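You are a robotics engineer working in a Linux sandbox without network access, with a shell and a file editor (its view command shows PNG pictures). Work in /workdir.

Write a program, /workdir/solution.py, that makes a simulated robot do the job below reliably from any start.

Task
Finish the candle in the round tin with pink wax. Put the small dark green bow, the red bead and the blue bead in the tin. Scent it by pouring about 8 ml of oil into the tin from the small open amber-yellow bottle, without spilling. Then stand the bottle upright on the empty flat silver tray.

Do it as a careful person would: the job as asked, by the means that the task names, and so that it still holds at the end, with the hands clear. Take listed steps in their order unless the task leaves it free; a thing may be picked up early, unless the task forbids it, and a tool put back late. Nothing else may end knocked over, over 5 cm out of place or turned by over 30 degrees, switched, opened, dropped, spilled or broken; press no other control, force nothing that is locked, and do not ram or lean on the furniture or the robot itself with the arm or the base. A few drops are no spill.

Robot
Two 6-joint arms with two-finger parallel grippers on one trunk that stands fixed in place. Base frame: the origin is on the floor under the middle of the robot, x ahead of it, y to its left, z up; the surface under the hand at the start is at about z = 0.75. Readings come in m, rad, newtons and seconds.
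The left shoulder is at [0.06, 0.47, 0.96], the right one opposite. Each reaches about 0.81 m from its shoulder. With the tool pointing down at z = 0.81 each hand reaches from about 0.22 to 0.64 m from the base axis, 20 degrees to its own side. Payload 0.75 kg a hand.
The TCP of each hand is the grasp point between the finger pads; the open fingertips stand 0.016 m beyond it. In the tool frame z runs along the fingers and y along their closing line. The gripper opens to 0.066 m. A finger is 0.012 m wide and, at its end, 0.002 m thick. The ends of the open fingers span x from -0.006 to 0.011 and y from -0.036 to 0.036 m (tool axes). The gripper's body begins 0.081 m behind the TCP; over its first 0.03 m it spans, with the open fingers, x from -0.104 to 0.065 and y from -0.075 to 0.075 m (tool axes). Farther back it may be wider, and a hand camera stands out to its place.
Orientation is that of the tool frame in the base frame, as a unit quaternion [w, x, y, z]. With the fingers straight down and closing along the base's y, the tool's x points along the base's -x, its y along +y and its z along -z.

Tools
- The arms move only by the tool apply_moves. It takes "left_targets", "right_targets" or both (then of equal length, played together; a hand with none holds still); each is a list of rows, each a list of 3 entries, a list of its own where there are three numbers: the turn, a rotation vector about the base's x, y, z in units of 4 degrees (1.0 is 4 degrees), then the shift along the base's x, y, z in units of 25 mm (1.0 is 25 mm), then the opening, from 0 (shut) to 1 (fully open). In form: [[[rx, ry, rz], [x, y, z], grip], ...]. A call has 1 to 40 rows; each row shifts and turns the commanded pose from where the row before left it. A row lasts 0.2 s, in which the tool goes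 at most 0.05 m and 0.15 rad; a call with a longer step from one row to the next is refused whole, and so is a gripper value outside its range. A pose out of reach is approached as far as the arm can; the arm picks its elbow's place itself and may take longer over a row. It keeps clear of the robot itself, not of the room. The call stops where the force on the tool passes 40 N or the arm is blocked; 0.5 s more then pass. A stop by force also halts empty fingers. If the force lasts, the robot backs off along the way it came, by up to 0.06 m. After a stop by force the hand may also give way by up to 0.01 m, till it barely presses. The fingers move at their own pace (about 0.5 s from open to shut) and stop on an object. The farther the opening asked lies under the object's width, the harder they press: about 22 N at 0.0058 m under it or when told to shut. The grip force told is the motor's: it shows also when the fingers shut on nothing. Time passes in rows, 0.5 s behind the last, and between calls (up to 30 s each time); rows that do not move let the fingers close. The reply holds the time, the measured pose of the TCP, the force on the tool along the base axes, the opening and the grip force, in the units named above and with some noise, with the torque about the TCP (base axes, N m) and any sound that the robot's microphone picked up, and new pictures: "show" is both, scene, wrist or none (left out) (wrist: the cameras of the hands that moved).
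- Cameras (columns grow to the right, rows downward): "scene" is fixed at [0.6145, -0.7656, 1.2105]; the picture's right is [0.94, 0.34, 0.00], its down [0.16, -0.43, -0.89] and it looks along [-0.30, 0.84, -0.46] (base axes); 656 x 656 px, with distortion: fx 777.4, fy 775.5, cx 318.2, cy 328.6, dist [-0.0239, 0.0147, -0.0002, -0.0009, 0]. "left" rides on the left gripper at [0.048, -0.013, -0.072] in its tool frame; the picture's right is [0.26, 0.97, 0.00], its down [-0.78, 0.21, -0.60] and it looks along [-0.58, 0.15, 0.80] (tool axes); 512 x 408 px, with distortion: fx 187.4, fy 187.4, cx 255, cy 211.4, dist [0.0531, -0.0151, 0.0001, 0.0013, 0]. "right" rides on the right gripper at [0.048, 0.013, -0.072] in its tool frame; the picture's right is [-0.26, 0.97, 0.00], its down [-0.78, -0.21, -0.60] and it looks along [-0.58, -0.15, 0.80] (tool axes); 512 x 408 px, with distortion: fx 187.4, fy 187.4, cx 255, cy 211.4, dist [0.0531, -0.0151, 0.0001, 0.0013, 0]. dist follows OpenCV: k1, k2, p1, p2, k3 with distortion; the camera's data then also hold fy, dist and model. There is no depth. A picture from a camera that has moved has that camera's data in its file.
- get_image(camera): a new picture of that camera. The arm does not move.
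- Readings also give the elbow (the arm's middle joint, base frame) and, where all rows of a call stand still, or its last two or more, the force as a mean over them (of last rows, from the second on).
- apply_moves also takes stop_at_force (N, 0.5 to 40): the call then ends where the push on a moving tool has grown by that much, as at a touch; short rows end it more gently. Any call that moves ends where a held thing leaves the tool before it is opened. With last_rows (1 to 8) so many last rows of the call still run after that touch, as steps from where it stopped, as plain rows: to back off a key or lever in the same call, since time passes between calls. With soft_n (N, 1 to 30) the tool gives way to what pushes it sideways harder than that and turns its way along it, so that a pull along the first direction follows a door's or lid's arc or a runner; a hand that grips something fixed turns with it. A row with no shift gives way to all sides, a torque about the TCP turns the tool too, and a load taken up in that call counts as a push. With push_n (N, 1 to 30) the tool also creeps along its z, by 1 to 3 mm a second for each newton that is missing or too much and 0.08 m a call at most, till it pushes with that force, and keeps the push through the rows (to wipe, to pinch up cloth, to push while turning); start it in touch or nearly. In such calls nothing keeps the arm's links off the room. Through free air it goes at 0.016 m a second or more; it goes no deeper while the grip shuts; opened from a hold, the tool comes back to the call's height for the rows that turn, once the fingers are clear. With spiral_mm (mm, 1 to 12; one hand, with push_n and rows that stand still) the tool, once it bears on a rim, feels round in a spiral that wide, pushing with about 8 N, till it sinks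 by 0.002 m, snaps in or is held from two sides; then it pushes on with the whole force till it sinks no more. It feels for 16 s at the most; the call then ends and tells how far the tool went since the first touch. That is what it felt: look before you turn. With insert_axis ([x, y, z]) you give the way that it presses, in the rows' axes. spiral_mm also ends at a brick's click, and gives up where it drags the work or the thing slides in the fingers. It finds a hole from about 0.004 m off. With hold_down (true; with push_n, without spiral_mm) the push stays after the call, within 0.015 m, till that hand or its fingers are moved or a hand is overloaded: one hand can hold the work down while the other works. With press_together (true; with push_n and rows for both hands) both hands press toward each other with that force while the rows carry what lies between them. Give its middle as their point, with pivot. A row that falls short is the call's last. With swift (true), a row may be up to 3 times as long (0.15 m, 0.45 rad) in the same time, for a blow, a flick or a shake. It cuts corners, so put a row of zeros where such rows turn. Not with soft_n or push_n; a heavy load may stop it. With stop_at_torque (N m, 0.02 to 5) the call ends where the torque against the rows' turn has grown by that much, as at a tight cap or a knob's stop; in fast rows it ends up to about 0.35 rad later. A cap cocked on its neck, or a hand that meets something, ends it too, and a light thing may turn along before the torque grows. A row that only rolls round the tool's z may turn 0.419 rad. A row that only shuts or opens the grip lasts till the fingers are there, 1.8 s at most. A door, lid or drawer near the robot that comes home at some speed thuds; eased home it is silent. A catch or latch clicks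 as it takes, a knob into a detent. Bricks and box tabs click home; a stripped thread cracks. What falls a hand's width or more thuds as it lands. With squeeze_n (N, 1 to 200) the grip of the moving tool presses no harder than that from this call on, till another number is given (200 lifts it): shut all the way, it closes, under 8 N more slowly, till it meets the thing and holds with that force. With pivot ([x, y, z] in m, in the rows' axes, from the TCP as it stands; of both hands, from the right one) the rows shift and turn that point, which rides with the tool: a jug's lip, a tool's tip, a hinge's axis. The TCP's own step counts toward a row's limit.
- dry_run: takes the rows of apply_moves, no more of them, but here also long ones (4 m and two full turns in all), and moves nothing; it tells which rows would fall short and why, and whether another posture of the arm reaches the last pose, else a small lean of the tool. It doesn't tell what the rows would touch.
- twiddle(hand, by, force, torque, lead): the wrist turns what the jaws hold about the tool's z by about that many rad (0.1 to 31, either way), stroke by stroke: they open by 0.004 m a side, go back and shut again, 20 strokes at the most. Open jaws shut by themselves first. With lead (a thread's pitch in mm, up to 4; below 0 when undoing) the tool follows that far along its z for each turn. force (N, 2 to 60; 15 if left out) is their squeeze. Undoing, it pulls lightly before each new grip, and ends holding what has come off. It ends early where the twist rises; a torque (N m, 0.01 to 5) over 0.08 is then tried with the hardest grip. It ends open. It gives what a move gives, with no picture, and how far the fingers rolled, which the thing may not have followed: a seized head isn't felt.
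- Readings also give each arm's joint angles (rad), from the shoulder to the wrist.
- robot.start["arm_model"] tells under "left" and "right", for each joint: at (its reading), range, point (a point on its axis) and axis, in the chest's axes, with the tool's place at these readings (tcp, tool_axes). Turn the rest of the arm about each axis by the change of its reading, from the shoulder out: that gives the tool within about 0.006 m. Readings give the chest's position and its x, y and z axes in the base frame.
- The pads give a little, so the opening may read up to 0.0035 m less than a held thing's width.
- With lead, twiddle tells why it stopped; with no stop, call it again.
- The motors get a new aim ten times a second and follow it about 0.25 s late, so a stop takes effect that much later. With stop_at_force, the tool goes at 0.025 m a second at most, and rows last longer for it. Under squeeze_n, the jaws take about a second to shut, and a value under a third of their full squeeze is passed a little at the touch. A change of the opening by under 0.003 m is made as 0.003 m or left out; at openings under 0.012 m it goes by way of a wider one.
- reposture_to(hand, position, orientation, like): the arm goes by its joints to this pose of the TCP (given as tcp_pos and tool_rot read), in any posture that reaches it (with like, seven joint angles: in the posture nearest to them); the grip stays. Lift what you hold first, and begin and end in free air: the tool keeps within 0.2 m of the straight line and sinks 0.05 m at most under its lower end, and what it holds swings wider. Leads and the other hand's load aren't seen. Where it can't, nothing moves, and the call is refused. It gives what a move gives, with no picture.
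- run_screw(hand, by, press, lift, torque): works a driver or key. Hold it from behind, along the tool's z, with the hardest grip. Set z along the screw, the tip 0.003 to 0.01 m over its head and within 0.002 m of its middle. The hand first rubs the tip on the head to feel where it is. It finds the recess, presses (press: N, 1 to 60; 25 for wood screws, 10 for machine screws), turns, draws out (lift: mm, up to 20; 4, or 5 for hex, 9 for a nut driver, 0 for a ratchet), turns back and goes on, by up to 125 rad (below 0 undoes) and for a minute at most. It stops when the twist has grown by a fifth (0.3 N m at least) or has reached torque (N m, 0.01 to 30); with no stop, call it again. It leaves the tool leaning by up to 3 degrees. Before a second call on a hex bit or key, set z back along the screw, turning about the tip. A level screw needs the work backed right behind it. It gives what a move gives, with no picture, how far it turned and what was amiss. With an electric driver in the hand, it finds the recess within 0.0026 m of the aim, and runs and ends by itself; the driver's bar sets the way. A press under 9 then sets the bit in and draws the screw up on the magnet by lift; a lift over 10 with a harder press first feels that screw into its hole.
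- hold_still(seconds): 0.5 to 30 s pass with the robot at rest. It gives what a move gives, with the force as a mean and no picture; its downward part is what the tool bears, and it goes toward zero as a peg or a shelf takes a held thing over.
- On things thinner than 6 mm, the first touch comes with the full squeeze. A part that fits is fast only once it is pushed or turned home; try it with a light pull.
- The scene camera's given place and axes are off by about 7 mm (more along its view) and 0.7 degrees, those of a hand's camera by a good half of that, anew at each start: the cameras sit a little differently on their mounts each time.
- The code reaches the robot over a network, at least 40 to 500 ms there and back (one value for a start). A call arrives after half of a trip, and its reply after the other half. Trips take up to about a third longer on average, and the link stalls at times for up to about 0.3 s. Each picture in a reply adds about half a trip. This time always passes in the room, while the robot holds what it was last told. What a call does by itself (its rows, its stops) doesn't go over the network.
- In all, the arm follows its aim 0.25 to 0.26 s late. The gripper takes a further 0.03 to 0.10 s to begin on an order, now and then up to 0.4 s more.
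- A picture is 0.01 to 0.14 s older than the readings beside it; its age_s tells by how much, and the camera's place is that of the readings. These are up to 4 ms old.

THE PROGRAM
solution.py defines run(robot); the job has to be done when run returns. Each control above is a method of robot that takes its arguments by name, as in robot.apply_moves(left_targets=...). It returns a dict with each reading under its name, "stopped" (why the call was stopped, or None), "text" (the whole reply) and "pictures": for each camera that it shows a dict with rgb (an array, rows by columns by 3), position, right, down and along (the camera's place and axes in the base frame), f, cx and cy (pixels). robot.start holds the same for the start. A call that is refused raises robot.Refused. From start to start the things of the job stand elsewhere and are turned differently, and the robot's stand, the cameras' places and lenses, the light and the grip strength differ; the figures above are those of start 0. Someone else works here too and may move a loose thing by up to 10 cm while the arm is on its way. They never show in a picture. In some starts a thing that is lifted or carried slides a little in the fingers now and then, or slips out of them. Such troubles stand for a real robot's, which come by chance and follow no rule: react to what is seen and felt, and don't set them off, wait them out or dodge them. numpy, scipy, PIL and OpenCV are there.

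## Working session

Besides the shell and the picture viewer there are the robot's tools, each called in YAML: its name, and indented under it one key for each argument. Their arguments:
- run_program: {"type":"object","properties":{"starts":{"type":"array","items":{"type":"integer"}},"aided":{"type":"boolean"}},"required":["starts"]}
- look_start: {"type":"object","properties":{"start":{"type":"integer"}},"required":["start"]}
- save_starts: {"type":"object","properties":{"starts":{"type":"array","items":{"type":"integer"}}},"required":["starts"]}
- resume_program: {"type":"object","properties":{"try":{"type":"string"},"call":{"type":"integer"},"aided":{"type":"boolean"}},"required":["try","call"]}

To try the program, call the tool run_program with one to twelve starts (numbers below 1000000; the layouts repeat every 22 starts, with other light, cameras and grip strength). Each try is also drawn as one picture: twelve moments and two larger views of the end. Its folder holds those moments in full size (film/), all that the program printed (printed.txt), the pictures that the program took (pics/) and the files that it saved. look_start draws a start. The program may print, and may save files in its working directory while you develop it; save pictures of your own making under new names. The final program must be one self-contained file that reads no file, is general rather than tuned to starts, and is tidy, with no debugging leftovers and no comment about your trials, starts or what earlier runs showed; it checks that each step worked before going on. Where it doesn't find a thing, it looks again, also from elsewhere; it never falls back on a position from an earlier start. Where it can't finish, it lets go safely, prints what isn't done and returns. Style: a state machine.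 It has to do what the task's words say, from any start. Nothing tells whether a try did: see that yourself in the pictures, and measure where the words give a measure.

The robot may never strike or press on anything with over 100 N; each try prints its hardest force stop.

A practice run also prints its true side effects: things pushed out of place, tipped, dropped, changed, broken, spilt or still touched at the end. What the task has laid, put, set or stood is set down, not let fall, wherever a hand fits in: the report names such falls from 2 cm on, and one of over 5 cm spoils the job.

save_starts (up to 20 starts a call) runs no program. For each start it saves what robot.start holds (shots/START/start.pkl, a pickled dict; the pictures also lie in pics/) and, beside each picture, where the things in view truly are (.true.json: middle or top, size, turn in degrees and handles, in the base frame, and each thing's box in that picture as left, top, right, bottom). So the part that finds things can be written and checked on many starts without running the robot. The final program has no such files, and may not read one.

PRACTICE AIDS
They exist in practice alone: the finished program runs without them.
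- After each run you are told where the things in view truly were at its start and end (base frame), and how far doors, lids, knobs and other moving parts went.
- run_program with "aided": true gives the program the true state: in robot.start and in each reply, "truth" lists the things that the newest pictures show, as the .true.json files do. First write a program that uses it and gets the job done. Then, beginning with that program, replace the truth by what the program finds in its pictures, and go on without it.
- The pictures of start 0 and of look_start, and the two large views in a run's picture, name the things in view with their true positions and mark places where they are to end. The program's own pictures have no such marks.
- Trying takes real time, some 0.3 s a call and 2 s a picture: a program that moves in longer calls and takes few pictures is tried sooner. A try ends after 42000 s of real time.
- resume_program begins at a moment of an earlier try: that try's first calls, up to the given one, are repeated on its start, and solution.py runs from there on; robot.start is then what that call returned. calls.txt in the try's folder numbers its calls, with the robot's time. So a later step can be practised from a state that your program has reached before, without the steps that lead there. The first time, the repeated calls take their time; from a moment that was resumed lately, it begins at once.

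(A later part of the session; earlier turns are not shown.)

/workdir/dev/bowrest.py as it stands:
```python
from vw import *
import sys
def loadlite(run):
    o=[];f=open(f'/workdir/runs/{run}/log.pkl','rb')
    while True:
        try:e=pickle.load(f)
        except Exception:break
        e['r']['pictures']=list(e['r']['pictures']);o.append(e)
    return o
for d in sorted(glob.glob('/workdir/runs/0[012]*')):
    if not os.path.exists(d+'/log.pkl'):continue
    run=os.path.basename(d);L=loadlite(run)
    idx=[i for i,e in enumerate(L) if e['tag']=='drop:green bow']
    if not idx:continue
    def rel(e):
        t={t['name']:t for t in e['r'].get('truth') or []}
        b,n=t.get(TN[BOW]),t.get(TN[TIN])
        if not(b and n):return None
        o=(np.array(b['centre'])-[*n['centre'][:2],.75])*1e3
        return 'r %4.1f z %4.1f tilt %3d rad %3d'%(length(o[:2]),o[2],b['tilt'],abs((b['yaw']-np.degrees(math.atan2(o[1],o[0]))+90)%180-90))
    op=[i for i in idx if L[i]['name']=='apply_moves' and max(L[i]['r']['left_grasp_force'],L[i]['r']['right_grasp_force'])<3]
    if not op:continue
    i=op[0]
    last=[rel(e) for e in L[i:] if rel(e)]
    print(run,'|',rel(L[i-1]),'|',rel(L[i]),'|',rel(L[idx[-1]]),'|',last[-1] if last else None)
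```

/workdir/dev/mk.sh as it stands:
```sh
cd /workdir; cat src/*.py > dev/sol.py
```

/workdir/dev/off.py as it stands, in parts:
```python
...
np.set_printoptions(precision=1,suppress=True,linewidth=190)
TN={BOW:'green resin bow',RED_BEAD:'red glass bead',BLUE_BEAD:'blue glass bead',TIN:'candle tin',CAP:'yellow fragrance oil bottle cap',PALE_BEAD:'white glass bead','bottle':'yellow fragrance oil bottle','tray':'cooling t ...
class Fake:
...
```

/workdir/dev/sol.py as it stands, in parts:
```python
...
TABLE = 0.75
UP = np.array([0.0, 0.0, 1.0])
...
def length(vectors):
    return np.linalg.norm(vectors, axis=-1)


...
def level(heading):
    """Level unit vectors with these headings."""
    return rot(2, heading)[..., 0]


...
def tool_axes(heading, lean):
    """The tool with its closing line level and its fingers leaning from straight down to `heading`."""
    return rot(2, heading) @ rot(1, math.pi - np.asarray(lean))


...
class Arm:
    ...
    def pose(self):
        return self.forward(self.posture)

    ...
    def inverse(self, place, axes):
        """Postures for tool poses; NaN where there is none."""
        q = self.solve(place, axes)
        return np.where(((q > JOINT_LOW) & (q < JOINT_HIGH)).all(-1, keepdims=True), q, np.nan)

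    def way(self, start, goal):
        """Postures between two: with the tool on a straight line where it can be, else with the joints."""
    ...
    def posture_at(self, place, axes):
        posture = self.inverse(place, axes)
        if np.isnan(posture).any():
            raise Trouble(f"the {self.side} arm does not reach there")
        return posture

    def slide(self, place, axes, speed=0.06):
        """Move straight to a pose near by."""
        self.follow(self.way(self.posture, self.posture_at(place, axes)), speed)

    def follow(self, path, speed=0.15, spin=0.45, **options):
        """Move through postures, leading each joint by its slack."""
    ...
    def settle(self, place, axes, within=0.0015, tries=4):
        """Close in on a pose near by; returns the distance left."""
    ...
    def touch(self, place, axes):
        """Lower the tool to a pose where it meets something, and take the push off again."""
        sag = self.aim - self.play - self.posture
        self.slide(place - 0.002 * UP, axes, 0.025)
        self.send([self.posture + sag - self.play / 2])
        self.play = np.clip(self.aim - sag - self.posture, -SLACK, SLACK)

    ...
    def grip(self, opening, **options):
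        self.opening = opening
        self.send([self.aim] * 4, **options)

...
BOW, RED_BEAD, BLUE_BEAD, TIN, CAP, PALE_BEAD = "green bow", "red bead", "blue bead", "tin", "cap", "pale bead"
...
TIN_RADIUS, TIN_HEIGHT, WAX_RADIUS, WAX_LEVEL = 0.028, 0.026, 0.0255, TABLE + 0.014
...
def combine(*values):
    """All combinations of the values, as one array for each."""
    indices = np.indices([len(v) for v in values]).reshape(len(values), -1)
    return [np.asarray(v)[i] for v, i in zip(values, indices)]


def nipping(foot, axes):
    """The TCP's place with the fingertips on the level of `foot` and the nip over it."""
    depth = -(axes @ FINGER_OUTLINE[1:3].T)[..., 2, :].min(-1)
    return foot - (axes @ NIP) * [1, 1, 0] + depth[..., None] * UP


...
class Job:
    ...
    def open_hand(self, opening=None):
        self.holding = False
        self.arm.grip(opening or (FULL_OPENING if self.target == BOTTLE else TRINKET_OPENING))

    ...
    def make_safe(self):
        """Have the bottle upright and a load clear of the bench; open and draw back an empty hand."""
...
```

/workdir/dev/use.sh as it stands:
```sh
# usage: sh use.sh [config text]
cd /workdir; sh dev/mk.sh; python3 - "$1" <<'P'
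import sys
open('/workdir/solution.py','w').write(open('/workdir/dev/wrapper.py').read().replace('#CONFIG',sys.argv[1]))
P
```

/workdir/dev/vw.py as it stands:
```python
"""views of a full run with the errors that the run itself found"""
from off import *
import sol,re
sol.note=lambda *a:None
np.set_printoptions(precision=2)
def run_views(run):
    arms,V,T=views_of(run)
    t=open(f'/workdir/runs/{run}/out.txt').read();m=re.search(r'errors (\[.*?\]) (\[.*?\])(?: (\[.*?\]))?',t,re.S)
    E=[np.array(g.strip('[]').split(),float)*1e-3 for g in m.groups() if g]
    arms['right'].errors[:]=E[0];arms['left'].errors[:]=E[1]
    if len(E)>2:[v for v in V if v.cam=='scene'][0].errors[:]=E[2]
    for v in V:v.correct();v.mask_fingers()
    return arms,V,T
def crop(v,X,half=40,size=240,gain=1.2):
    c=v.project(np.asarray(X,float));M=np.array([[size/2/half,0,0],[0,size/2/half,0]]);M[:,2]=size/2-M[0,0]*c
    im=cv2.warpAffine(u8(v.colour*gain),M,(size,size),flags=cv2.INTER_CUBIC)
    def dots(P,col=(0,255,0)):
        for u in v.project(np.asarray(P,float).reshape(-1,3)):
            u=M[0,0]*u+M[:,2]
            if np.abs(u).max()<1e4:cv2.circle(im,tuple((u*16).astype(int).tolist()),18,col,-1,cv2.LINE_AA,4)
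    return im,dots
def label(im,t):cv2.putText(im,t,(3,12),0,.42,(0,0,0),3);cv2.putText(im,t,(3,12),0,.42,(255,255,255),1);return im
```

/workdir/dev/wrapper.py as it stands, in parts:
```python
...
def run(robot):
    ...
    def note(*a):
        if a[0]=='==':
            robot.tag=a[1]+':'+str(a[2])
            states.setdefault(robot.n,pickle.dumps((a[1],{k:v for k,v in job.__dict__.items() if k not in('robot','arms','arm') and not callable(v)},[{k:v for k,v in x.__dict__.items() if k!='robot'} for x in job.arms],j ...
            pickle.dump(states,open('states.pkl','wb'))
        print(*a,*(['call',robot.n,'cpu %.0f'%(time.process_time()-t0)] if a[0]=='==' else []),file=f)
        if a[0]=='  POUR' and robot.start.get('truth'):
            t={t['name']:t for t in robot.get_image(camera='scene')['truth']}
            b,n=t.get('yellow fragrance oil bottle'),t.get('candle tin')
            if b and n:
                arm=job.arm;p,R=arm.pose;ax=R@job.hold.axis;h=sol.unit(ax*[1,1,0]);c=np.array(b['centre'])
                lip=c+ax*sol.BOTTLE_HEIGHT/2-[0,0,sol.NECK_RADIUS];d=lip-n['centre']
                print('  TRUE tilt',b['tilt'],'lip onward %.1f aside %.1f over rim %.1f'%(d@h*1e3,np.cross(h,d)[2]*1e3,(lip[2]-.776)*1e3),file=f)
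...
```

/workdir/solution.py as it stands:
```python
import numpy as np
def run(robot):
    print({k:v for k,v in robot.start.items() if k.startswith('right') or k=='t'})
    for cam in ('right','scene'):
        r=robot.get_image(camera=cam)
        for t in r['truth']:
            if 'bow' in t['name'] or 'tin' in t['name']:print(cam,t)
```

```bash
cd /workdir/dev; sed -i "s/^        e\['r'\]\['pictures'\]=list/        if not isinstance(e,dict):return []\n        e['r']['pictures']=list/" bowrest.py; python3 bowrest.py
```

```text
010_start44 | r  9.1 z 21.0 tilt  21 rad  24 | r 10.0 z  9.0 tilt  16 rad  42 | r 10.0 z  9.0 tilt  16 rad  42 | r 11.0 z  8.0 tilt  13 rad  56
010_start45 | r  4.5 z 18.0 tilt  20 rad  19 | r  6.3 z 11.0 tilt  30 rad  13 | r  6.3 z 11.0 tilt  30 rad  13 | r 11.0 z  8.0 tilt   8 rad  14
012_start44 | r  4.1 z 17.0 tilt  19 rad  14 | r  6.0 z 12.0 tilt  34 rad   5 | r  6.0 z 12.0 tilt  34 rad   5 | r  9.2 z 10.0 tilt  28 rad  25
012_start45 | r 13.0 z 19.0 tilt  20 rad   4 | r 11.0 z  9.0 tilt  15 rad   1 | r 11.0 z  9.0 tilt  15 rad   1 | r 11.0 z  9.0 tilt  15 rad   2
013_start46 | r  8.6 z 23.0 tilt  39 rad  25 | r 10.3 z 10.0 tilt  33 rad  31 | r 10.3 z 10.0 tilt  33 rad  31 | r 12.5 z 10.0 tilt  27 rad  49
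013_start47 | r  5.0 z 19.0 tilt   3 rad   1 | r 11.0 z 10.0 tilt  21 rad   3 | r 11.0 z 10.0 tilt  21 rad   3 | r 11.0 z  9.0 tilt  18 rad  16
013_start48 | r  7.1 z 19.0 tilt  20 rad  14 | r  8.5 z 10.0 tilt  41 rad  43 | r  8.5 z 10.0 tilt  41 rad  43 | r 12.0 z  6.0 tilt   0 rad  84
013_start49 | r 11.4 z 25.0 tilt  30 rad   7 | r 12.7 z 13.0 tilt  44 rad   3 | r 12.7 z 13.0 tilt  44 rad   3 | r 12.0 z 12.0 tilt  90 rad  31
013_start50 | r  6.3 z 25.0 tilt   1 rad  16 | r  7.1 z 11.0 tilt  35 rad  22 | r  7.1 z 11.0 tilt  35 rad  22 | r 10.0 z  9.0 tilt  19 rad   7
013_start51 | r 10.8 z 26.0 tilt  40 rad   4 | r 13.6 z 12.0 tilt  32 rad  12 | r 13.6 z 12.0 tilt  32 rad  12 | r 13.0 z 11.0 tilt  30 rad  13
015_start52 | r  3.0 z 21.0 tilt  19 rad   1 | r  9.0 z 11.0 tilt  32 rad   6 | r  9.0 z 11.0 tilt  32 rad   6 | r 12.5 z 10.0 tilt  28 rad  32
015_start53 | r  3.2 z 20.0 tilt  20 rad  17 | r 118.1 z  2.0 tilt   0 rad  43 | r 12.0 z  8.0 tilt 168 rad  84 | r 11.7 z  6.0 tilt 180 rad  86
015_start54 | r  4.2 z 21.0 tilt   0 rad  44 | r  5.0 z 11.0 tilt  40 rad  56 | r  5.0 z 11.0 tilt  40 rad  56 | r  8.5 z  6.0 tilt   0 rad  73
015_start55 | r  8.6 z 22.0 tilt  40 rad   5 | r 13.6 z  6.0 tilt   0 rad  87 | r 13.6 z  7.0 tilt   1 rad  87 | r 12.6 z  6.0 tilt   0 rad  86
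015_start56 | r  6.4 z 24.0 tilt   9 rad   8 | r  8.5 z 10.0 tilt  29 rad  29 | r  8.5 z 10.0 tilt  29 rad  29 | r 12.0 z  6.0 tilt   0 rad  58
015_start57 | r  3.6 z 23.0 tilt  20 rad  29 | r  8.1 z  8.0 tilt  13 rad  75 | r  8.1 z  8.0 tilt  13 rad  75 | r  8.1 z  6.0 tilt   0 rad  60
015_start58 | r  3.2 z 22.0 tilt   9 rad  18 | r  4.5 z 12.0 tilt  34 rad  29 | r  4.5 z 12.0 tilt  34 rad  29 | r 11.2 z  8.0 tilt  12 rad  17
015_start59 | r  2.8 z 22.0 tilt  11 rad  10 | r  5.0 z 10.0 tilt  43 rad  66 | r  5.7 z 10.0 tilt  43 rad  75 | r  8.0 z  6.0 tilt   0 rad  41
017_start54 | r  2.2 z 23.0 tilt  11 rad  29 | r 10.2 z  6.0 tilt   0 rad  74 | r 10.2 z  6.0 tilt   0 rad  74 | r 11.2 z  6.0 tilt   0 rad  75
017_start55 | r  9.4 z 24.0 tilt  39 rad   2 | r  8.6 z 11.0 tilt  30 rad   5 | r  8.6 z 11.0 tilt  30 rad   5 | r 10.2 z  6.0 tilt   0 rad  50
017_start60 | r 10.0 z 24.0 tilt  11 rad   0 | r 11.0 z 11.0 tilt  26 rad   1 | r 11.0 z 11.0 tilt  26 rad   1 | r 12.1 z  8.0 tilt  11 rad  48
017_start61 | r 10.0 z 25.0 tilt  21 rad   5 | r 11.2 z 10.0 tilt  28 rad  19 | r 11.2 z 10.0 tilt  28 rad  19 | r 11.7 z  6.0 tilt   0 rad  51
017_start62 | r 10.6 z 25.0 tilt  20 rad  11 | r  9.9 z  8.0 tilt   7 rad  17 | r  9.9 z  8.0 tilt   7 rad  17 | r  9.2 z  6.0 tilt   0 rad  30
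017_start63 | r  8.0 z 22.0 tilt  19 rad   1 | r 10.0 z 10.0 tilt  18 rad  21 | r 10.0 z 10.0 tilt  18 rad  21 | r 10.3 z  6.0 tilt   0 rad  64
017_start64 | r 11.4 z 27.0 tilt  30 rad  56 | r 12.6 z  7.0 tilt   0 rad  73 | r 12.6 z  6.0 tilt   0 rad  73 | r 12.0 z  6.0 tilt   0 rad  55
017_start65 | r  9.1 z 24.0 tilt  21 rad   7 | r 10.2 z  8.0 tilt  11 rad   5 | r 10.2 z  8.0 tilt  11 rad   5 | r 10.2 z  8.0 tilt  11 rad   5
019_start48 | r 10.6 z 23.0 tilt  20 rad  11 | r 10.8 z 10.0 tilt  24 rad   2 | r 10.8 z 10.0 tilt  24 rad   2 | r 12.0 z 10.0 tilt  24 rad   2
019_start49 | r 11.4 z 25.0 tilt  30 rad  15 | r 11.4 z 12.0 tilt  16 rad  15 | r 11.4 z 12.0 tilt  16 rad  15 | r 11.0 z  6.0 tilt   0 rad  35
019_start52 | r 11.0 z 20.0 tilt  20 rad   0 | r 12.1 z 10.0 tilt  39 rad  40 | r 12.1 z 10.0 tilt  39 rad  40 | r 10.3 z  6.0 tilt   0 rad  86
019_start54 | r  3.6 z 21.0 tilt   8 rad  26 | r  9.1 z 10.0 tilt  90 rad  68 | r  9.1 z 10.0 tilt  90 rad  68 | r 10.6 z 10.0 tilt  90 rad  73
019_start57 | r  7.0 z 20.0 tilt  20 rad   1 | r  9.8 z 11.0 tilt  27 rad   0 | r  9.8 z 11.0 tilt  27 rad   0 | r 11.0 z 10.0 tilt  27 rad  24
019_start60 | r 11.2 z 20.0 tilt  12 rad  10 | r 12.8 z  6.0 tilt   0 rad  61 | r 12.8 z  6.0 tilt   0 rad  61 | r 12.8 z  6.0 tilt   0 rad  61
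019_start61 | r  9.0 z 24.0 tilt  20 rad   0 | r 11.2 z  6.0 tilt   0 rad  84 | r 11.2 z  6.0 tilt   0 rad  84 | r 11.2 z  6.0 tilt   0 rad  84
019_start65 | r 10.2 z 26.0 tilt  19 rad  10 | r 10.4 z  8.0 tilt  10 rad  12 | r 10.4 z  8.0 tilt  10 rad  12 | r 10.4 z  8.0 tilt   9 rad  12
020_start66 | r  9.1 z 24.0 tilt  20 rad  26 | r  8.6 z  7.0 tilt   0 rad  79 | r  8.6 z  6.0 tilt   0 rad  79 | r  8.6 z  6.0 tilt   0 rad  79
020_start67 | r  9.1 z 23.0 tilt  20 rad   3 | r  9.2 z  6.0 tilt   0 rad  24 | r  9.2 z  6.0 tilt   0 rad  24 | r  9.2 z  6.0 tilt   0 rad  24
020_start68 | r 12.8 z 26.0 tilt  41 rad  21 | r 13.5 z 12.0 tilt  36 rad  11 | r 13.5 z 12.0 tilt  36 rad  11 | r 14.4 z 12.0 tilt  35 rad  16
020_start69 | r  7.3 z 21.0 tilt   1 rad  16 | r 10.0 z  6.0 tilt   0 rad  44 | r 10.0 z  6.0 tilt   0 rad  44 | r  9.9 z  6.0 tilt   0 rad  52
020_start70 | r  8.5 z 23.0 tilt  20 rad  14 | r 10.3 z  6.0 tilt   0 rad  52 | r 10.3 z  6.0 tilt   0 rad  52 | r 11.7 z  6.0 tilt   0 rad  71
020_start71 | r 10.0 z 21.0 tilt  29 rad   4 | r 11.2 z 11.0 tilt  16 rad   7 | r 11.2 z 11.0 tilt  16 rad   7 | r 11.2 z 11.0 tilt  17 rad   3
020_start72 | r  9.9 z 24.0 tilt  10 rad  16 | r 10.0 z 10.0 tilt  28 rad  23 | r 10.0 z 10.0 tilt  28 rad  23 | r 11.4 z  6.0 tilt   0 rad  42
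020_start73 | r 10.6 z 21.0 tilt  39 rad  12 | r 13.6 z 12.0 tilt  32 rad   8 | r 13.6 z 12.0 tilt  32 rad   8 | r 13.0 z 11.0 tilt  30 rad  14
020_start74 | r 12.0 z 20.0 tilt  20 rad   0 | r 13.0 z 15.0 tilt  27 rad   2 | r 13.0 z 15.0 tilt  27 rad   2 | r 11.4 z  6.0 tilt   0 rad  69
020_start75 | r  6.4 z 25.0 tilt  10 rad  20 | r  8.5 z 11.0 tilt  32 rad  15 | r  8.5 z 11.0 tilt  32 rad  15 | r 10.6 z 11.0 tilt  27 rad   7
020_start76 | r  3.6 z 26.0 tilt  12 rad  84 | r  8.1 z 10.0 tilt  90 rad  82 | r  8.1 z 10.0 tilt  90 rad  82 | r  7.8 z 10.0 tilt  90 rad  75
020_start77 | r 10.0 z 25.0 tilt  40 rad   5 | r 10.0 z 11.0 tilt  29 rad   4 | r 10.0 z 11.0 tilt  28 rad   5 | r 11.0 z 10.0 tilt  28 rad  39
022_start78 | r 11.3 z 22.0 tilt  21 rad  16 | r 11.3 z  9.0 tilt  16 rad  10 | r 11.3 z  9.0 tilt  16 rad  10 | r 11.3 z  9.0 tilt  16 rad  10
022_start83 | r  8.0 z 24.0 tilt  19 rad   0 | r 10.0 z 11.0 tilt  25 rad   1 | r 10.0 z 11.0 tilt  25 rad   1 | r 10.0 z 11.0 tilt  25 rad   1
```

```bash
cd /workdir/dev; cat > droploop.py <<'E'
"""dev only: drop the bow into the tin again and again"""
import sol,math,numpy as np
from sol import *
def patch(job,N=60,pick=None,name=BOW,extra=0.007):
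    rng=np.random.default_rng(int(abs(job.arms[0].reading.sum())*1e4))
    TN={BOW:'green resin bow',RED_BEAD:'red glass bead',BLUE_BEAD:'blue glass bead'}
    def tr(n):
        for _ in range(2):
            t={t['name']:t for t in job.robot.last['truth']}
            if n in t:return t[n]
            job.robot.get_image(camera='scene' if _ else job.arm.side)
        t={t['name']:t for t in job.robot.last['truth']}
        return t.get(n)
    def rel():
        b,n=tr(TN[name]),tr('candle tin')
        if not b:return 'lost',1e9
        o=(np.array(b['centre'])-[*n['centre'][:2],.75])*1e3
        return 'r %4.1f z %4.1f tilt %3d rad %3d'%(length(o[:2]),o[2],b['tilt'],abs((b['yaw']-np.degrees(math.atan2(o[1],o[0]))+90)%180-90)),length(o[:2])
    def poses(heads,leans,foot):
        arm=job.arm;h,l=combine(heads,leans);ax=tool_axes(h,l);pl=nipping(foot,ax)
        q=arm.inverse(pl,ax);q2=arm.inverse(pl+.05*UP,ax)
        cost=np.abs(q-arm.posture).max(-1)*.2+l+0*q2.sum(-1)
        if np.isnan(cost).all():return None
        i=np.nanargmin(cost);return pl[i],ax[i]
    def loop():
        arm,room=job.arm,job.room
        off=room.places[TIN]-[*tr('candle tin')['centre'][:2],TABLE]
        n=0;miss=0
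        while n<N and miss<12:
            try:
                if not job.holding:
                    b=tr(TN[name]);c=np.array(b['centre']);tin=np.array(tr('candle tin')['centre']);room.places[TIN]=np.r_[tin[:2],TABLE]+off
                    inside=length((c-tin)[:2])<.025
                    foot=np.r_[c[:2],TABLE+.0045*inside]+off
                    yaw=math.radians(b['yaw'])+rng.normal(0,.1+.1*miss)
                    pa=poses([yaw,yaw+math.pi],np.radians([0,10,20,30]),foot)
                    if pa is None:miss+=1;continue
                    pl,ax=pa;arm.opening=.02 if inside else .038
                    arm.slide(arm.pose[0]*[1,1,0]+.81*UP,arm.pose[1],.1)
                    arm.follow(arm.way(arm.posture,arm.posture_at(pl+.04*UP,ax)),.15,.7)
                    arm.settle(pl+.04*UP,ax,.002);arm.slide(pl+.01*UP,ax);arm.settle(pl+.01*UP,ax,.002,2);arm.touch(pl,ax)
                    arm.grip(0,squeeze_n=15);arm.slide(pl+.04*UP,ax)
                    if arm.width<.003 or tr(TN[name])['centre'][2]<.775:
                        miss+=1;sol.note('miss',arm.width,rel());arm.grip(.02);continue
                    job.holding=True
                miss=0
                tin=np.array(tr('candle tin')['centre']);room.places[TIN]=np.r_[tin[:2],TABLE]+off
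                r,ang,z=pick(rng)
                y=arm.pose[1][:,1];h=math.atan2(y[1],y[0])-math.pi/2
                lean0=math.acos(min(1,-arm.pose[1][2,2]))
                spot=np.r_[room.places[TIN][:2],WAX_LEVEL+z]+r*level(h+ang)
                pa=poses([h],[rng.choice(np.radians([0,10,20,20,30,40]))],spot) or poses([h],np.radians([0,10,20,30,40]),spot)
                pl,ax=pa
                arm.follow(arm.way(arm.posture,arm.posture_at(pl+.02*UP,ax)),.1);arm.settle(pl+.02*UP,ax,.002)
                arm.slide(pl,ax);arm.settle(pl,ax,.003)
                a,w=rel(),arm.width;job.open_hand(arm.width+extra);b=rel();arm.slide(pl+.045*UP,ax);c=rel()
                n+=1
                sol.note('DROP',n,'plan %.0f %4.0f w %.1f'%(r*1e3,np.degrees(ang),w*1e3),'|',a[0],'|',b[0],'|',c[0],'| tin moved %.0f'%(length((np.array(tr('candle tin')['centre'])-tin))*1e3),'FLUNG' if c[1]>25 else '')
                if c[1]>1e8:break
            except Trouble as e:
                sol.note('TROUBLE',e);miss+=1;job.make_safe()
        return None
    job.drop=loop
E
sh use.sh "
import droploop,math
def patch(job):
    droploop.patch(job,70,lambda g:(g.uniform(.004,.012),g.choice([0,math.pi])+g.normal(0,.2),.008))
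"
```

```text
(no output)
```

run_program:
  starts: [82,89]
  aided: true

```text
start 82: the program ran to its end; ended at 910 s after 612 calls; force stops 0; side effects: tin was pushed out of place; picture: runs/025_start82/film.png
truly, at the start (base frame, m): green resin bow middle [0.366, -0.166, 0.752], turned -166.0 degrees; candle tin middle [0.422, -0.105, 0.763], turned 35.0 degrees; red glass bead middle [0.442, -0.215, 0.757], turned 138.0 degrees; blue glass bead middle [0.581, -0.082, 0.757], turned 137.0 degrees; yellow fragrance oil bottle middle [0.372, 0.0, 0.783], turned -4.0 degrees; cooling tray middle [0.415, 0.17, 0.756], turned -17.0 degrees; white glass bead middle [0.43, -0.26, 0.757], turned -90.0 degrees; yellow fragrance oil bottle cap middle [0.31, -0.04, 0.757], turned -90.0 degrees; hot plate dial middle [0.575, 0.029, 0.778], turned to 0.0 degrees (shut 0.0, open 243.0); steel stirring spoon middle [0.628, 0.061, 0.858], turned 28.0 degrees; steel melting pot middle [0.619, 0.079, 0.85], turned -97.0 degrees; tweezers leaf middle [0.605, -0.35, 0.755], turned to -0.0 degrees (shut 6.0, open 0.0); steel tweezers middle [0.618, -0.358, 0.754], turned 1.0 degrees; hot plate middle [0.66, 0.066, 0.785], turned -91.0 degrees; blue socket button middle [0.626, 0.292, 0.781], slid to -0.0 (shut 0.0, open 0.003); hot plate plug middle [0.662, 0.27, 0.791], turned -95.0 degrees
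truly, at the end (base frame, m): green resin bow middle [0.486, -0.074, 0.756], turned 80.0 degrees; candle tin middle [0.476, -0.078, 0.763], turned 93.0 degrees; red glass bead middle [0.442, -0.215, 0.757], turned 138.0 degrees; blue glass bead middle [0.581, -0.082, 0.757], turned 137.0 degrees; yellow fragrance oil bottle middle [0.372, 0.0, 0.783], turned -4.0 degrees; cooling tray middle [0.415, 0.17, 0.756], turned -17.0 degrees; hot plate dial middle [0.575, 0.029, 0.778], turned to 0.0 degrees (shut 0.0, open 243.0); yellow fragrance oil bottle cap middle [0.31, -0.04, 0.757], turned -90.0 degrees; white glass bead middle [0.43, -0.26, 0.757], turned -90.0 degrees; steel stirring spoon middle [0.628, 0.061, 0.858], turned 28.0 degrees; hot plate middle [0.66, 0.066, 0.785], turned -91.0 degrees; steel melting pot middle [0.619, 0.079, 0.85], turned -97.0 degrees; silicone heart mould middle [0.756, -0.154, 0.766], turned -86.0 degrees; tweezers leaf middle [0.605, -0.35, 0.755], turned to -0.0 degrees (shut 6.0, open 0.0); steel tweezers middle [0.618, -0.358, 0.754], turned 1.0 degrees; curled wax shaving middle [0.709, -0.339, 0.751], turned 33.0 degrees
truly, parts that move: hot plate dial turns from 0 (shut) to 243 (open) degrees: 0 at the start, 0 to 0 on the way, 0 at the end; tweezers leaf turns from 6 (shut) to 0 (open) degrees: -0 at the start, -0 to -0 on the way, -0 at the end; blue socket button slides from 0 (shut) to 3 (open) mm: -0 at the start, -0 to -0 on the way, -0 at the end; yellow socket button slides from 0 (shut) to 3 (open) mm: -0 at the start, -0 to -0 on the way, -0 at the end; green socket button slides from 0 (shut) to 3 (open) mm: -0 at the start, -0 to -0 on the way, -0 at the end
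not done: the green bow is not in the tin
not done: the red bead is not in the tin
not done: the blue bead is not in the tin
not done: 0.0 ml of 8 ml of oil are poured
not done: the bottle does not stand on the tray

start 89: the program ran to its end; ended at 2189 s after 1215 calls; force stops 1, the hardest at 40 N; side effects: tin was pushed out of place; picture: runs/025_start89/film.png
truly, at the start (base frame, m): green resin bow middle [0.308, -0.226, 0.752], turned -97.0 degrees; candle tin middle [0.439, -0.115, 0.763], turned -49.0 degrees; red glass bead middle [0.271, -0.083, 0.757], turned -59.0 degrees; blue glass bead middle [0.535, -0.297, 0.757], turned -37.0 degrees; yellow fragrance oil bottle middle [0.479, -0.001, 0.783], turned -95.0 degrees; cooling tray middle [0.344, 0.247, 0.756], turned 39.0 degrees; yellow fragrance oil bottle cap middle [0.36, -0.04, 0.757], turned -90.0 degrees; hot plate dial middle [0.625, 0.029, 0.778], turned to 0.0 degrees (shut 0.0, open 243.0); steel stirring spoon middle [0.678, 0.061, 0.858], turned 28.0 degrees; white glass bead middle [0.48, -0.26, 0.757], turned -90.0 degrees; steel melting pot middle [0.669, 0.079, 0.85], turned -97.0 degrees; hot plate middle [0.71, 0.066, 0.785], turned -91.0 degrees
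truly, at the end (base frame, m): green resin bow middle [0.381, -0.071, 0.756], turned 81.0 degrees; candle tin middle [0.386, -0.079, 0.763], turned -35.0 degrees; red glass bead middle [0.271, -0.083, 0.757], turned -59.0 degrees; blue glass bead middle [0.535, -0.297, 0.757], turned -37.0 degrees; yellow fragrance oil bottle middle [0.482, 0.004, 0.783], turned -97.0 degrees; cooling tray middle [0.344, 0.247, 0.756], turned 39.0 degrees; yellow fragrance oil bottle cap middle [0.357, -0.036, 0.757], turned -91.0 degrees; white glass bead middle [0.48, -0.26, 0.757], turned -90.0 degrees; hot plate dial middle [0.625, 0.029, 0.778], turned to 0.0 degrees (shut 0.0, open 243.0); steel stirring spoon middle [0.678, 0.061, 0.858], turned 28.0 degrees; hot plate middle [0.71, 0.066, 0.785], turned -91.0 degrees; steel melting pot middle [0.669, 0.079, 0.85], turned -97.0 degrees; tweezers leaf middle [0.655, -0.35, 0.755], turned to -0.0 degrees (shut 6.0, open 0.0); steel tweezers middle [0.668, -0.358, 0.754], turned 1.0 degrees; glue gun plug middle [0.613, 0.532, 0.757], turned -70.0 degrees; silicone heart mould middle [0.806, -0.154, 0.766], turned -86.0 degrees
truly, parts that move: hot plate dial turns from 0 (shut) to 243 (open) degrees: 0 at the start, 0 to 0 on the way, 0 at the end; tweezers leaf turns from 6 (shut) to 0 (open) degrees: -0 at the start, -0 to -0 on the way, -0 at the end; blue socket button slides from 0 (shut) to 3 (open) mm: -0 at the start, -0 to -0 on the way, -0 at the end; yellow socket button slides from 0 (shut) to 3 (open) mm: -0 at the start, -0 to -0 on the way, -0 at the end; red socket button slides from 0 (shut) to 3 (open) mm: -0 at the start, -0 to -0 on the way, -0 at the end; green socket button slides from 0 (shut) to 3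 (open) mm: -0 at the start, -0 to -0 on the way, -0 at the end
not done: the green bow is not in the tin
not done: the red bead is not in the tin
not done: the blue bead is not in the tin
not done: 0.0 ml of 8 ml of oil are poured
not done: the bottle does not stand on the tray
```

```bash
cd /workdir/runs; ls | tail -5; for d in 025_start82 025_start89; do echo == $d; grep -E "DROP|miss|TROUBLE" $d/out.txt | cut -c1-170; done
```

```text
022_start83
023_start78
024_start78
025_start82
025_start89
== 025_start82
DROP 1 plan 9  192 w 11.5 | r  9.4 z 21.0 tilt  10 rad  17 | r  9.4 z 10.0 tilt  25 rad  15 | r  9.4 z 10.0 tilt  25 rad  16 | tin moved 1 
DROP 2 plan 10   -9 w 11.5 | r  6.7 z 26.0 tilt  43 rad   6 | r  7.2 z 11.0 tilt  38 rad  27 | r  7.2 z 11.0 tilt  38 rad  27 | tin moved 0 
DROP 3 plan 9   -1 w 12.2 | r 17.1 z 32.0 tilt  18 rad   0 | r  5.8 z 12.0 tilt 136 rad  27 | r  8.1 z 11.0 tilt 144 rad  41 | tin moved 14 
DROP 4 plan 4  165 w 7.9 | r  5.0 z 27.0 tilt  98 rad  39 | r  6.1 z 10.0 tilt  90 rad  81 | r  6.0 z 10.0 tilt  90 rad  71 | tin moved 27 
DROP 5 plan 11  173 w 7.9 | r  4.0 z 29.0 tilt  91 rad  76 | r  6.3 z 10.0 tilt  90 rad  88 | r  6.3 z 10.0 tilt  90 rad  88 | tin moved 33 
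DROP 6 plan 10  189 w 7.9 | r  4.0 z 25.0 tilt  91 rad  70 | r  8.1 z 13.0 tilt  84 rad  51 | r  7.8 z 10.0 tilt  90 rad  70 | tin moved 28 
DROP 7 plan 5  179 w 7.9 | r  4.5 z 28.0 tilt  92 rad  45 | r  8.1 z 10.0 tilt  90 rad  49 | r  8.1 z 10.0 tilt  90 rad  49 | tin moved 35 
DROP 8 plan 12   14 w 4.0 | r  5.4 z 24.0 tilt  90 rad  11 | r 12.2 z 13.0 tilt  88 rad   4 | r 12.2 z 13.0 tilt  88 rad   4 | tin moved 1 
DROP 9 plan 7   -7 w 4.3 | r  9.1 z 29.0 tilt  90 rad   1 | r 12.1 z 13.0 tilt  78 rad  11 | r 11.7 z 13.0 tilt  83 rad   0 | tin moved 0 
DROP 10 plan 6    0 w 4.0 | r  8.2 z 28.0 tilt  90 rad   1 | r 11.4 z 13.0 tilt 100 rad   2 | r 11.4 z 13.0 tilt 100 rad   2 | tin moved 0 
DROP 11 plan 5  200 w 4.0 | r  3.2 z 20.0 tilt  91 rad  44 | r  8.6 z 12.0 tilt 100 rad  27 | r  8.6 z 12.0 tilt 100 rad  27 | tin moved 0 
DROP 12 plan 10    7 w 4.0 | r  6.4 z 28.0 tilt  90 rad   6 | r 11.7 z 14.0 tilt  90 rad   1 | r 11.7 z 14.0 tilt  90 rad   1 | tin moved 0 
DROP 13 plan 6   15 w 4.0 | r 10.6 z 30.0 tilt  90 rad  19 | r 14.4 z 13.0 tilt  90 rad   9 | r 14.4 z 13.0 tilt  90 rad   9 | tin moved 0 
DROP 14 plan 4   -5 w 4.0 | r  8.5 z 29.0 tilt  90 rad   3 | r 13.6 z 14.0 tilt  82 rad   8 | r 13.6 z 14.0 tilt  82 rad   8 | tin moved 0 
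DROP 15 plan 9  173 w 4.0 | r  6.0 z 32.0 tilt  90 rad   8 | r 11.2 z  6.0 tilt 180 rad  79 | r 11.2 z  6.0 tilt 180 rad  79 | tin moved 1 
miss 0.0029 ('r  8.1 z 35.0 tilt 179 rad  76', np.float64(8.062257748298556))
miss 0.0029 ('r  7.0 z 36.0 tilt 179 rad  75', np.float64(7.000000000000006))
DROP 16 plan 6  -12 w 15.5 | r  7.3 z 23.0 tilt 160 rad  68 | r  9.0 z  6.0 tilt 180 rad  69 | r  9.0 z  6.0 tilt 180 rad  69 | tin moved 34 
DROP 17 plan 7  -24 w 15.5 | r  6.1 z 20.0 tilt 159 rad  82 | r  9.5 z  7.0 tilt 177 rad  54 | r  9.5 z  6.0 tilt 180 rad  52 | tin moved 37 
miss 0.0 ('r 10.8 z  6.0 tilt 180 rad  55', np.float64(10.770329614269018))
DROP 18 plan 11  189 w 11.5 | r 13.6 z 21.0 tilt 163 rad   4 | r 10.3 z 10.0 tilt 161 rad  21 | r 10.3 z 10.0 tilt 161 rad  21 | tin moved 3 
DROP 19 plan 8  186 w 11.9 | r 12.6 z 24.0 tilt 152 rad  12 | r 11.4 z 10.0 tilt 160 rad  15 | r 11.4 z 10.0 tilt 160 rad  15 | tin moved 0 
DROP 20 plan 11  160 w 11.9 | r 17.1 z 26.0 tilt 148 rad  13 | r 13.2 z  6.0 tilt 180 rad  69 | r 13.2 z  6.0 tilt 180 rad  69 | tin moved 0 
miss 0.0029 ('r 12.2 z 34.0 tilt 179 rad  70', np.float64(12.16552506059645))
miss 0.0 ('r 12.2 z  6.0 tilt 180 rad  69', np.float64(12.165525060596442))
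miss 0.0029 ('r 11.0 z 36.0 tilt 179 rad  71', np.float64(11.045361017187258))
miss 0.0 ('r 13.0 z  6.0 tilt 180 rad  82', np.float64(13.038404810405304))
miss 0.0029 ('r 10.6 z 34.0 tilt 178 rad  85', np.float64(10.630145812734654))
miss 0.0029 ('r 10.3 z 30.0 tilt 180 rad  81', np.float64(10.295630140987))
DROP 21 plan 11  -10 w 4.3 | r 16.6 z 26.0 tilt  90 rad   6 | r 13.5 z 12.0 tilt  96 rad   6 | r 13.5 z 12.0 tilt  95 rad   5 | tin moved 4 
DROP 22 plan 11  178 w 4.3 | r  5.7 z 22.0 tilt  90 rad  10 | r  7.8 z 13.0 tilt 103 rad  20 | r  7.8 z 13.0 tilt 103 rad  20 | tin moved 0 
DROP 23 plan 10  168 w 11.5 | r 17.2 z 23.0 tilt 164 rad   0 | r 15.6 z 14.0 tilt 123 rad   5 | r 16.4 z 14.0 tilt 123 rad   3 | tin moved 4 
miss 0.0029 ('r 14.3 z 45.0 tilt  88 rad  60', np.float64(14.317821063276359))
miss 0.0 ('r 11.4 z  6.0 tilt   0 rad  45', np.float64(11.401754250991385))
miss 0.0029 ('r 12.1 z 35.0 tilt   4 rad  48', np.float64(12.083045973594578))
miss 0.0029 ('r 11.2 z 39.0 tilt   2 rad  54', np.float64(11.180339887498945))
miss 0.0029 ('r 10.0 z 33.0 tilt   2 rad  60', np.float64(9.999999999999996))
miss 0.0004 ('r 11.7 z  6.0 tilt   0 rad  87', np.float64(11.6619037896906))
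miss 0.0 ('r 11.4 z  6.0 tilt   0 rad  81', np.float64(11.401754250991354))
miss 0.0004 ('r 11.3 z  6.0 tilt   0 rad  76', np.float64(11.313708498984731))
miss 0.0029 ('r 11.7 z 35.0 tilt   3 rad  49', np.float64(11.704699910719583))
miss 0.0029 ('r 11.4 z 38.0 tilt   5 rad  59', np.float64(11.401754250991392))
miss 0.0029 ('r 13.0 z 33.0 tilt   2 rad  68', np.float64(13.00000000000001))
miss 0.0 ('r 10.8 z  6.0 tilt   0 rad  58', np.float64(10.770329614269018))
== 025_start89
DROP 1 plan 9    9 w 11.8 | r 10.4 z 24.0 tilt  10 rad   0 | r 10.4 z  8.0 tilt   5 rad   1 | r 10.4 z  8.0 tilt   5 rad   1 | tin moved 0 
miss 0.0 ('r 10.2 z  7.0 tilt   6 rad   9', np.float64(10.198039027185565))
DROP 2 plan 4  182 w 11.5 | r  3.2 z 24.0 tilt  26 rad   2 | r 10.4 z  9.0 tilt  17 rad   8 | r 10.4 z  9.0 tilt  17 rad   8 | tin moved 0 
miss 0.0 ('r 10.8 z  8.0 tilt   7 rad   1', np.float64(10.770329614269018))
DROP 3 plan 10   -4 w 11.8 | r 13.9 z 22.0 tilt  12 rad   6 | r 10.8 z  8.0 tilt   6 rad   1 | r 10.8 z  8.0 tilt   6 rad   1 | tin moved 1 
miss 0.0 ('r 11.2 z  8.0 tilt   6 rad   7', np.float64(11.180339887498945))
TROUBLE the right arm stopped: stopped in row 2 (right hand): the held thing left the tool; the commanded pose is now the measured one
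DROP 4 plan 9    1 w 11.8 | r  9.0 z 23.0 tilt   7 rad   0 | r 11.0 z  8.0 tilt   5 rad  15 | r 11.0 z  8.0 tilt   5 rad  15 | tin moved 2 
DROP 5 plan 11  184 w 11.8 | r  3.2 z 28.0 tilt  44 rad  23 | r  5.0 z 12.0 tilt  48 rad  37 | r  5.0 z 12.0 tilt  48 rad  37 | tin moved 0 
DROP 6 plan 11   12 w 7.9 | r  4.2 z 27.0 tilt  88 rad  40 | r  8.9 z 10.0 tilt  90 rad  55 | r  8.9 z 10.0 tilt  90 rad  55 | tin moved 34 
DROP 7 plan 7   -1 w 7.9 | r  6.4 z 25.0 tilt  87 rad  28 | r  8.1 z 10.0 tilt  91 rad  47 | r  8.1 z 10.0 tilt  91 rad  47 | tin moved 31 
DROP 8 plan 11  180 w 7.9 | r  5.0 z 26.0 tilt  86 rad  43 | r  7.6 z 10.0 tilt  92 rad  56 | r  7.6 z 10.0 tilt  92 rad  56 | tin moved 31 
DROP 9 plan 7  192 w 7.9 | r  4.5 z 28.0 tilt  88 rad  52 | r  7.1 z 10.0 tilt  90 rad  66 | r  7.1 z 10.0 tilt  90 rad  66 | tin moved 30 
DROP 10 plan 4  179 w 7.9 | r  4.0 z 25.0 tilt  84 rad  83 | r  7.1 z 10.0 tilt  90 rad  73 | r  7.1 z 10.0 tilt  90 rad  73 | tin moved 27 
DROP 11 plan 6  186 w 7.9 | r  4.1 z 24.0 tilt  86 rad  58 | r  7.0 z 10.0 tilt  91 rad  79 | r  7.0 z 10.0 tilt  91 rad  79 | tin moved 30 
DROP 12 plan 4  163 w 7.9 | r  4.0 z 26.0 tilt  87 rad  85 | r  7.1 z 10.0 tilt  90 rad  76 | r  7.1 z 10.0 tilt  90 rad  76 | tin moved 32 
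DROP 13 plan 6    6 w 7.9 | r  4.1 z 28.0 tilt  89 rad  86 | r 10.4 z 12.0 tilt 114 rad  58 | r 10.4 z 12.0 tilt 114 rad  58 | tin moved 35 
DROP 14 plan 8  184 w 7.9 | r  6.3 z 24.0 tilt  88 rad  52 | r  8.1 z 10.0 tilt  90 rad  61 | r  8.1 z 10.0 tilt  90 rad  61 | tin moved 31 
DROP 15 plan 5  193 w 7.9 | r  5.1 z 28.0 tilt  88 rad  63 | r  7.1 z 10.0 tilt  91 rad  75 | r  7.1 z 10.0 tilt  91 rad  75 | tin moved 30 
DROP 16 plan 8  -16 w 7.9 | r  5.4 z 27.0 tilt  88 rad  86 | r 11.2 z 11.0 tilt  92 rad  43 | r 11.2 z 10.0 tilt  90 rad  43 | tin moved 32 
DROP 17 plan 5  177 w 7.9 | r  7.6 z 20.0 tilt  87 rad  45 | r 10.6 z 11.0 tilt  93 rad  35 | r 10.6 z 10.0 tilt  90 rad  38 | tin moved 25 
DROP 18 plan 7  185 w 7.9 | r  7.2 z 25.0 tilt  90 rad  56 | r 12.2 z 10.0 tilt  90 rad  53 | r 11.4 z 10.0 tilt  90 rad  56 | tin moved 32 
DROP 19 plan 6  195 w 7.9 | r  8.1 z 26.0 tilt  90 rad  50 | r  9.2 z 10.0 tilt  90 rad  45 | r  9.2 z 10.0 tilt  90 rad  45 | tin moved 27 
DROP 20 plan 5   11 w 7.9 | r  7.6 z 22.0 tilt  90 rad  54 | r 11.0 z 10.0 tilt  90 rad  38 | r 11.0 z 10.0 tilt  90 rad  38 | tin moved 31 
DROP 21 plan 7  176 w 7.9 | r  8.2 z 23.0 tilt  92 rad  48 | r 11.0 z 10.0 tilt  90 rad  48 | r 11.0 z 10.0 tilt  90 rad  53 | tin moved 30 
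DROP 22 plan 6  -13 w 7.9 | r 10.0 z 26.0 tilt  90 rad  47 | r 10.2 z 10.0 tilt  90 rad  43 | r 10.2 z 10.0 tilt  90 rad  43 | tin moved 33 
DROP 23 plan 6  184 w 7.9 | r 10.2 z 21.0 tilt  93 rad  35 | r 10.2 z 10.0 tilt  90 rad  36 | r 10.2 z 10.0 tilt  90 rad  36 | tin moved 29 
DROP 24 plan 9  198 w 7.9 | r  9.1 z 27.0 tilt  90 rad  47 | r 10.0 z 10.0 tilt  90 rad  50 | r 10.0 z 10.0 tilt  90 rad  50 | tin moved 33 
DROP 25 plan 10    2 w 7.9 | r 10.0 z 25.0 tilt  91 rad  42 | r 10.0 z 10.0 tilt  90 rad  43 | r 10.0 z 10.0 tilt  90 rad  43 | tin moved 37 
DROP 26 plan 9  177 w 7.9 | r 10.2 z 26.0 tilt  90 rad  39 | r  9.2 z 10.0 tilt  90 rad  39 | r  9.2 z 10.0 tilt  90 rad  39 | tin moved 31 
DROP 27 plan 11   -6 w 7.9 | r  9.0 z 26.0 tilt  91 rad  49 | r 10.4 z 10.0 tilt  90 rad  34 | r 10.4 z 10.0 tilt  90 rad  34 | tin moved 37 
DROP 28 plan 11   -3 w 7.9 | r 10.8 z 28.0 tilt  90 rad  38 | r  9.2 z 10.0 tilt  90 rad  53 | r  9.2 z 10.0 tilt  90 rad  53 | tin moved 33 
DROP 29 plan 11  180 w 7.9 | r  7.1 z 25.0 tilt  89 rad  56 | r  9.8 z 10.0 tilt  90 rad  44 | r  9.8 z 10.0 tilt  90 rad  44 | tin moved 30 
DROP 30 plan 5  169 w 4.3 | r  6.3 z 17.0 tilt  92 rad   9 | r  9.5 z 14.0 tilt  81 rad  11 | r  8.9 z 14.0 tilt  87 rad   0 | tin moved 0 
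DROP 31 plan 9   -6 w 4.3 | r  2.2 z 27.0 tilt  90 rad  44 | r 10.4 z 13.0 tilt  76 rad   9 | r 10.4 z 13.0 tilt  76 rad   9 | tin moved 0 
DROP 32 plan 4  -12 w 4.3 | r  4.5 z 29.0 tilt  90 rad   0 | r  7.6 z 15.0 tilt  90 rad   5 | r  7.6 z 15.0 tilt  90 rad   5 | tin moved 1 
DROP 33 plan 11    3 w 4.3 | r 13.0 z 32.0 tilt  89 rad   3 | r 13.9 z 14.0 tilt  90 rad   1 | r 13.9 z 14.0 tilt  90 rad   2 | tin moved 0 
DROP 34 plan 12   12 w 4.3 | r 16.6 z 31.0 tilt  90 rad  19 | r  4.5 z 12.0 tilt  90 rad  46 | r  3.2 z 10.0 tilt  90 rad  88 | tin moved 0 
DROP 35 plan 9  186 w 7.9 | r  3.2 z 26.0 tilt  92 rad  84 | r  2.8 z 10.0 tilt  90 rad  63 | r  2.8 z 10.0 tilt  90 rad  63 | tin moved 30 
DROP 36 plan 5  193 w 7.9 | r  3.6 z 27.0 tilt  90 rad  82 | r  4.5 z 10.0 tilt  90 rad  81 | r  4.5 z 10.0 tilt  90 rad  81 | tin moved 30 
DROP 37 plan 8   28 w 7.9 | r  3.6 z 24.0 tilt  90 rad  85 | r  4.1 z 10.0 tilt  90 rad  66 | r  4.1 z 10.0 tilt  90 rad  66 | tin moved 28 
DROP 38 plan 5  187 w 7.9 | r  4.1 z 25.0 tilt  91 rad  63 | r  5.1 z 10.0 tilt  90 rad  61 | r  5.1 z 10.0 tilt  90 rad  61 | tin moved 32 
DROP 39 plan 7  179 w 7.9 | r  5.0 z 28.0 tilt  91 rad  44 | r  4.2 z 10.0 tilt  90 rad  88 | r  4.2 z 10.0 tilt  90 rad  88 | tin moved 32 
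DROP 40 plan 8   -9 w 7.9 | r  3.6 z 25.0 tilt  91 rad  76 | r  4.2 z 10.0 tilt  90 rad  89 | r  4.2 z 10.0 tilt  90 rad  89 | tin moved 31 
DROP 41 plan 4  -13 w 7.9 | r  3.2 z 26.0 tilt  91 rad  65 | r  4.2 z 10.0 tilt  90 rad  86 | r  4.2 z 10.0 tilt  90 rad  86 | tin moved 30 
DROP 42 plan 6    2 w 7.9 | r  3.2 z 28.0 tilt  91 rad  60 | r  5.1 z 10.0 tilt  90 rad  38 | r  5.1 z 10.0 tilt  90 rad  38 | tin moved 32 
DROP 43 plan 8    4 w 7.9 | r  5.1 z 23.0 tilt  91 rad  32 | r  6.0 z 10.0 tilt  90 rad  47 | r  6.0 z 10.0 tilt  90 rad  47 | tin moved 28 
DROP 44 plan 10  174 w 7.7 | r  5.1 z 23.0 tilt  93 rad  37 | r  6.1 z 10.0 tilt  90 rad  44 | r  6.1 z 10.0 tilt  90 rad  44 | tin moved 31 
DROP 45 plan 10  181 w 7.9 | r  4.1 z 24.0 tilt  90 rad  43 | r  5.1 z 10.0 tilt  90 rad  77 | r  5.1 z 10.0 tilt  90 rad  77 | tin moved 32 
DROP 46 plan 9  169 w 4.3 | r 13.0 z 19.0 tilt  91 rad   5 | r 11.7 z 13.0 tilt  92 rad   0 | r 11.7 z 13.0 tilt  92 rad   0 | tin moved 0 
DROP 47 plan 6  164 w 4.3 | r 13.0 z 29.0 tilt  90 rad   5 | r 10.8 z 12.0 tilt 107 rad   1 | r 10.8 z 12.0 tilt 107 rad   1 | tin moved 0 
DROP 48 plan 10  174 w 4.3 | r 13.9 z 28.0 tilt  91 rad   0 | r 11.7 z 13.0 tilt 101 rad   9 | r 11.7 z 13.0 tilt 101 rad   9 | tin moved 0 
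DROP 49 plan 9  187 w 4.3 | r  9.2 z 26.0 tilt  89 rad  11 | r 12.4 z 14.0 tilt  90 rad   2 | r 12.4 z 14.0 tilt  90 rad   2 | tin moved 6 
DROP 50 plan 6   -1 w 4.3 | r  1.4 z 29.0 tilt  90 rad  34 | r  6.1 z 14.0 tilt  81 rad   5 | r  6.1 z 14.0 tilt  81 rad   5 | tin moved 0 
DROP 51 plan 6    7 w 4.3 | r 11.2 z 29.0 tilt  90 rad   5 | r 11.2 z 13.0 tilt  90 rad   7 | r 11.2 z 13.0 tilt  90 rad   7 | tin moved 0 
DROP 52 plan 10  191 w 4.3 | r  9.2 z 25.0 tilt  89 rad  14 | r 11.4 z 14.0 tilt  95 rad  10 | r 11.4 z 14.0 tilt  95 rad  10 | tin moved 0 
DROP 53 plan 11  187 w 4.3 | r 16.5 z 29.0 tilt  90 rad  10 | r 11.7 z 13.0 tilt  92 rad   7 | r 11.7 z 13.0 tilt  91 rad   6 | tin moved 2 
DROP 54 plan 9   23 w 4.3 | r  6.7 z 27.0 tilt  89 rad  47 | r  9.1 z 10.0 tilt  90 rad  27 | r  9.1 z 10.0 tilt  90 rad  27 | tin moved 0 
DROP 55 plan 9   -6 w 4.3 | r 10.8 z 25.0 tilt  90 rad   7 | r 11.2 z 13.0 tilt  90 rad   0 | r 11.2 z 13.0 tilt  90 rad   0 | tin moved 0 
DROP 56 plan 10  179 w 4.3 | r  8.1 z 28.0 tilt  90 rad  12 | r  9.1 z 15.0 tilt  94 rad  15 | r  9.1 z 15.0 tilt  94 rad  15 | tin moved 0 
DROP 57 plan 7  174 w 4.3 | r 10.4 z 25.0 tilt  89 rad   5 | r 12.2 z 14.0 tilt  90 rad   6 | r 12.2 z 14.0 tilt  90 rad   6 | tin moved 0 
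DROP 58 plan 7  197 w 4.3 | r 13.0 z 31.0 tilt  90 rad  26 | r 16.0 z 14.0 tilt  90 rad  10 | r 16.0 z 14.0 tilt  90 rad  10 | tin moved 0 
DROP 59 plan 9  166 w 4.3 | r 15.6 z 25.0 tilt  90 rad  14 | r 12.2 z 10.0 tilt  90 rad  68 | r 12.2 z 10.0 tilt  90 rad  68 | tin moved 1 
TROUBLE the right arm stopped: stopped in row 1 (right hand): the force on the tool passed its limit at 40 N (the readings are from after the stop); the commanded pose is
DROP 60 plan 7    7 w 7.9 | r  7.1 z 31.0 tilt  92 rad  55 | r 12.0 z 12.0 tilt  90 rad  70 | r 12.0 z 12.0 tilt  90 rad  70 | tin moved 32 
miss 0.0 ('r  6.7 z 11.0 tilt  56 rad  26', np.float64(6.708203932499375))
miss 0.0029 ('r 11.4 z 32.0 tilt  13 rad  71', np.float64(11.40175425099139))
DROP 61 plan 5  171 w 15.6 | r  9.2 z 21.0 tilt  32 rad  59 | r  9.2 z  6.0 tilt   0 rad  87 | r  9.2 z  6.0 tilt   0 rad  87 | tin moved 29 
miss 0.0029 ('r  9.2 z 34.0 tilt   4 rad  89', np.float64(9.219544457292894))
miss 0.0029 ('r  8.0 z 28.0 tilt   3 rad  70', np.float64(8.000000000000007))
miss 0.0029 ('r  8.1 z 36.0 tilt   1 rad  87', np.float64(8.062257748298501))
miss 0.0 ('r  8.6 z  6.0 tilt   0 rad  71', np.float64(8.60232526704259))
miss 0.0029 ('r  9.4 z 37.0 tilt   1 rad  75', np.float64(9.433981132056566))
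miss 0.0 ('r 10.0 z  6.0 tilt   0 rad  71', np.float64(10.000000000000009))
miss 0.0029 ('r 10.0 z 34.0 tilt   4 rad  72', np.float64(10.0))
miss 0.0 ('r 11.2 z  6.0 tilt   0 rad  77', np.float64(11.180339887498958))
miss 0.0029 ('r  9.2 z 33.0 tilt   4 rad  60', np.float64(9.219544457292894))
miss 0.0029 ('r  9.4 z 34.0 tilt   1 rad  63', np.float64(9.433981132056612))
miss 0.0 ('r  9.2 z  6.0 tilt   0 rad  53', np.float64(9.219544457292894))
miss 0.0029 ('r  9.2 z 33.0 tilt   1 rad  55', np.float64(9.219544457292885))
```

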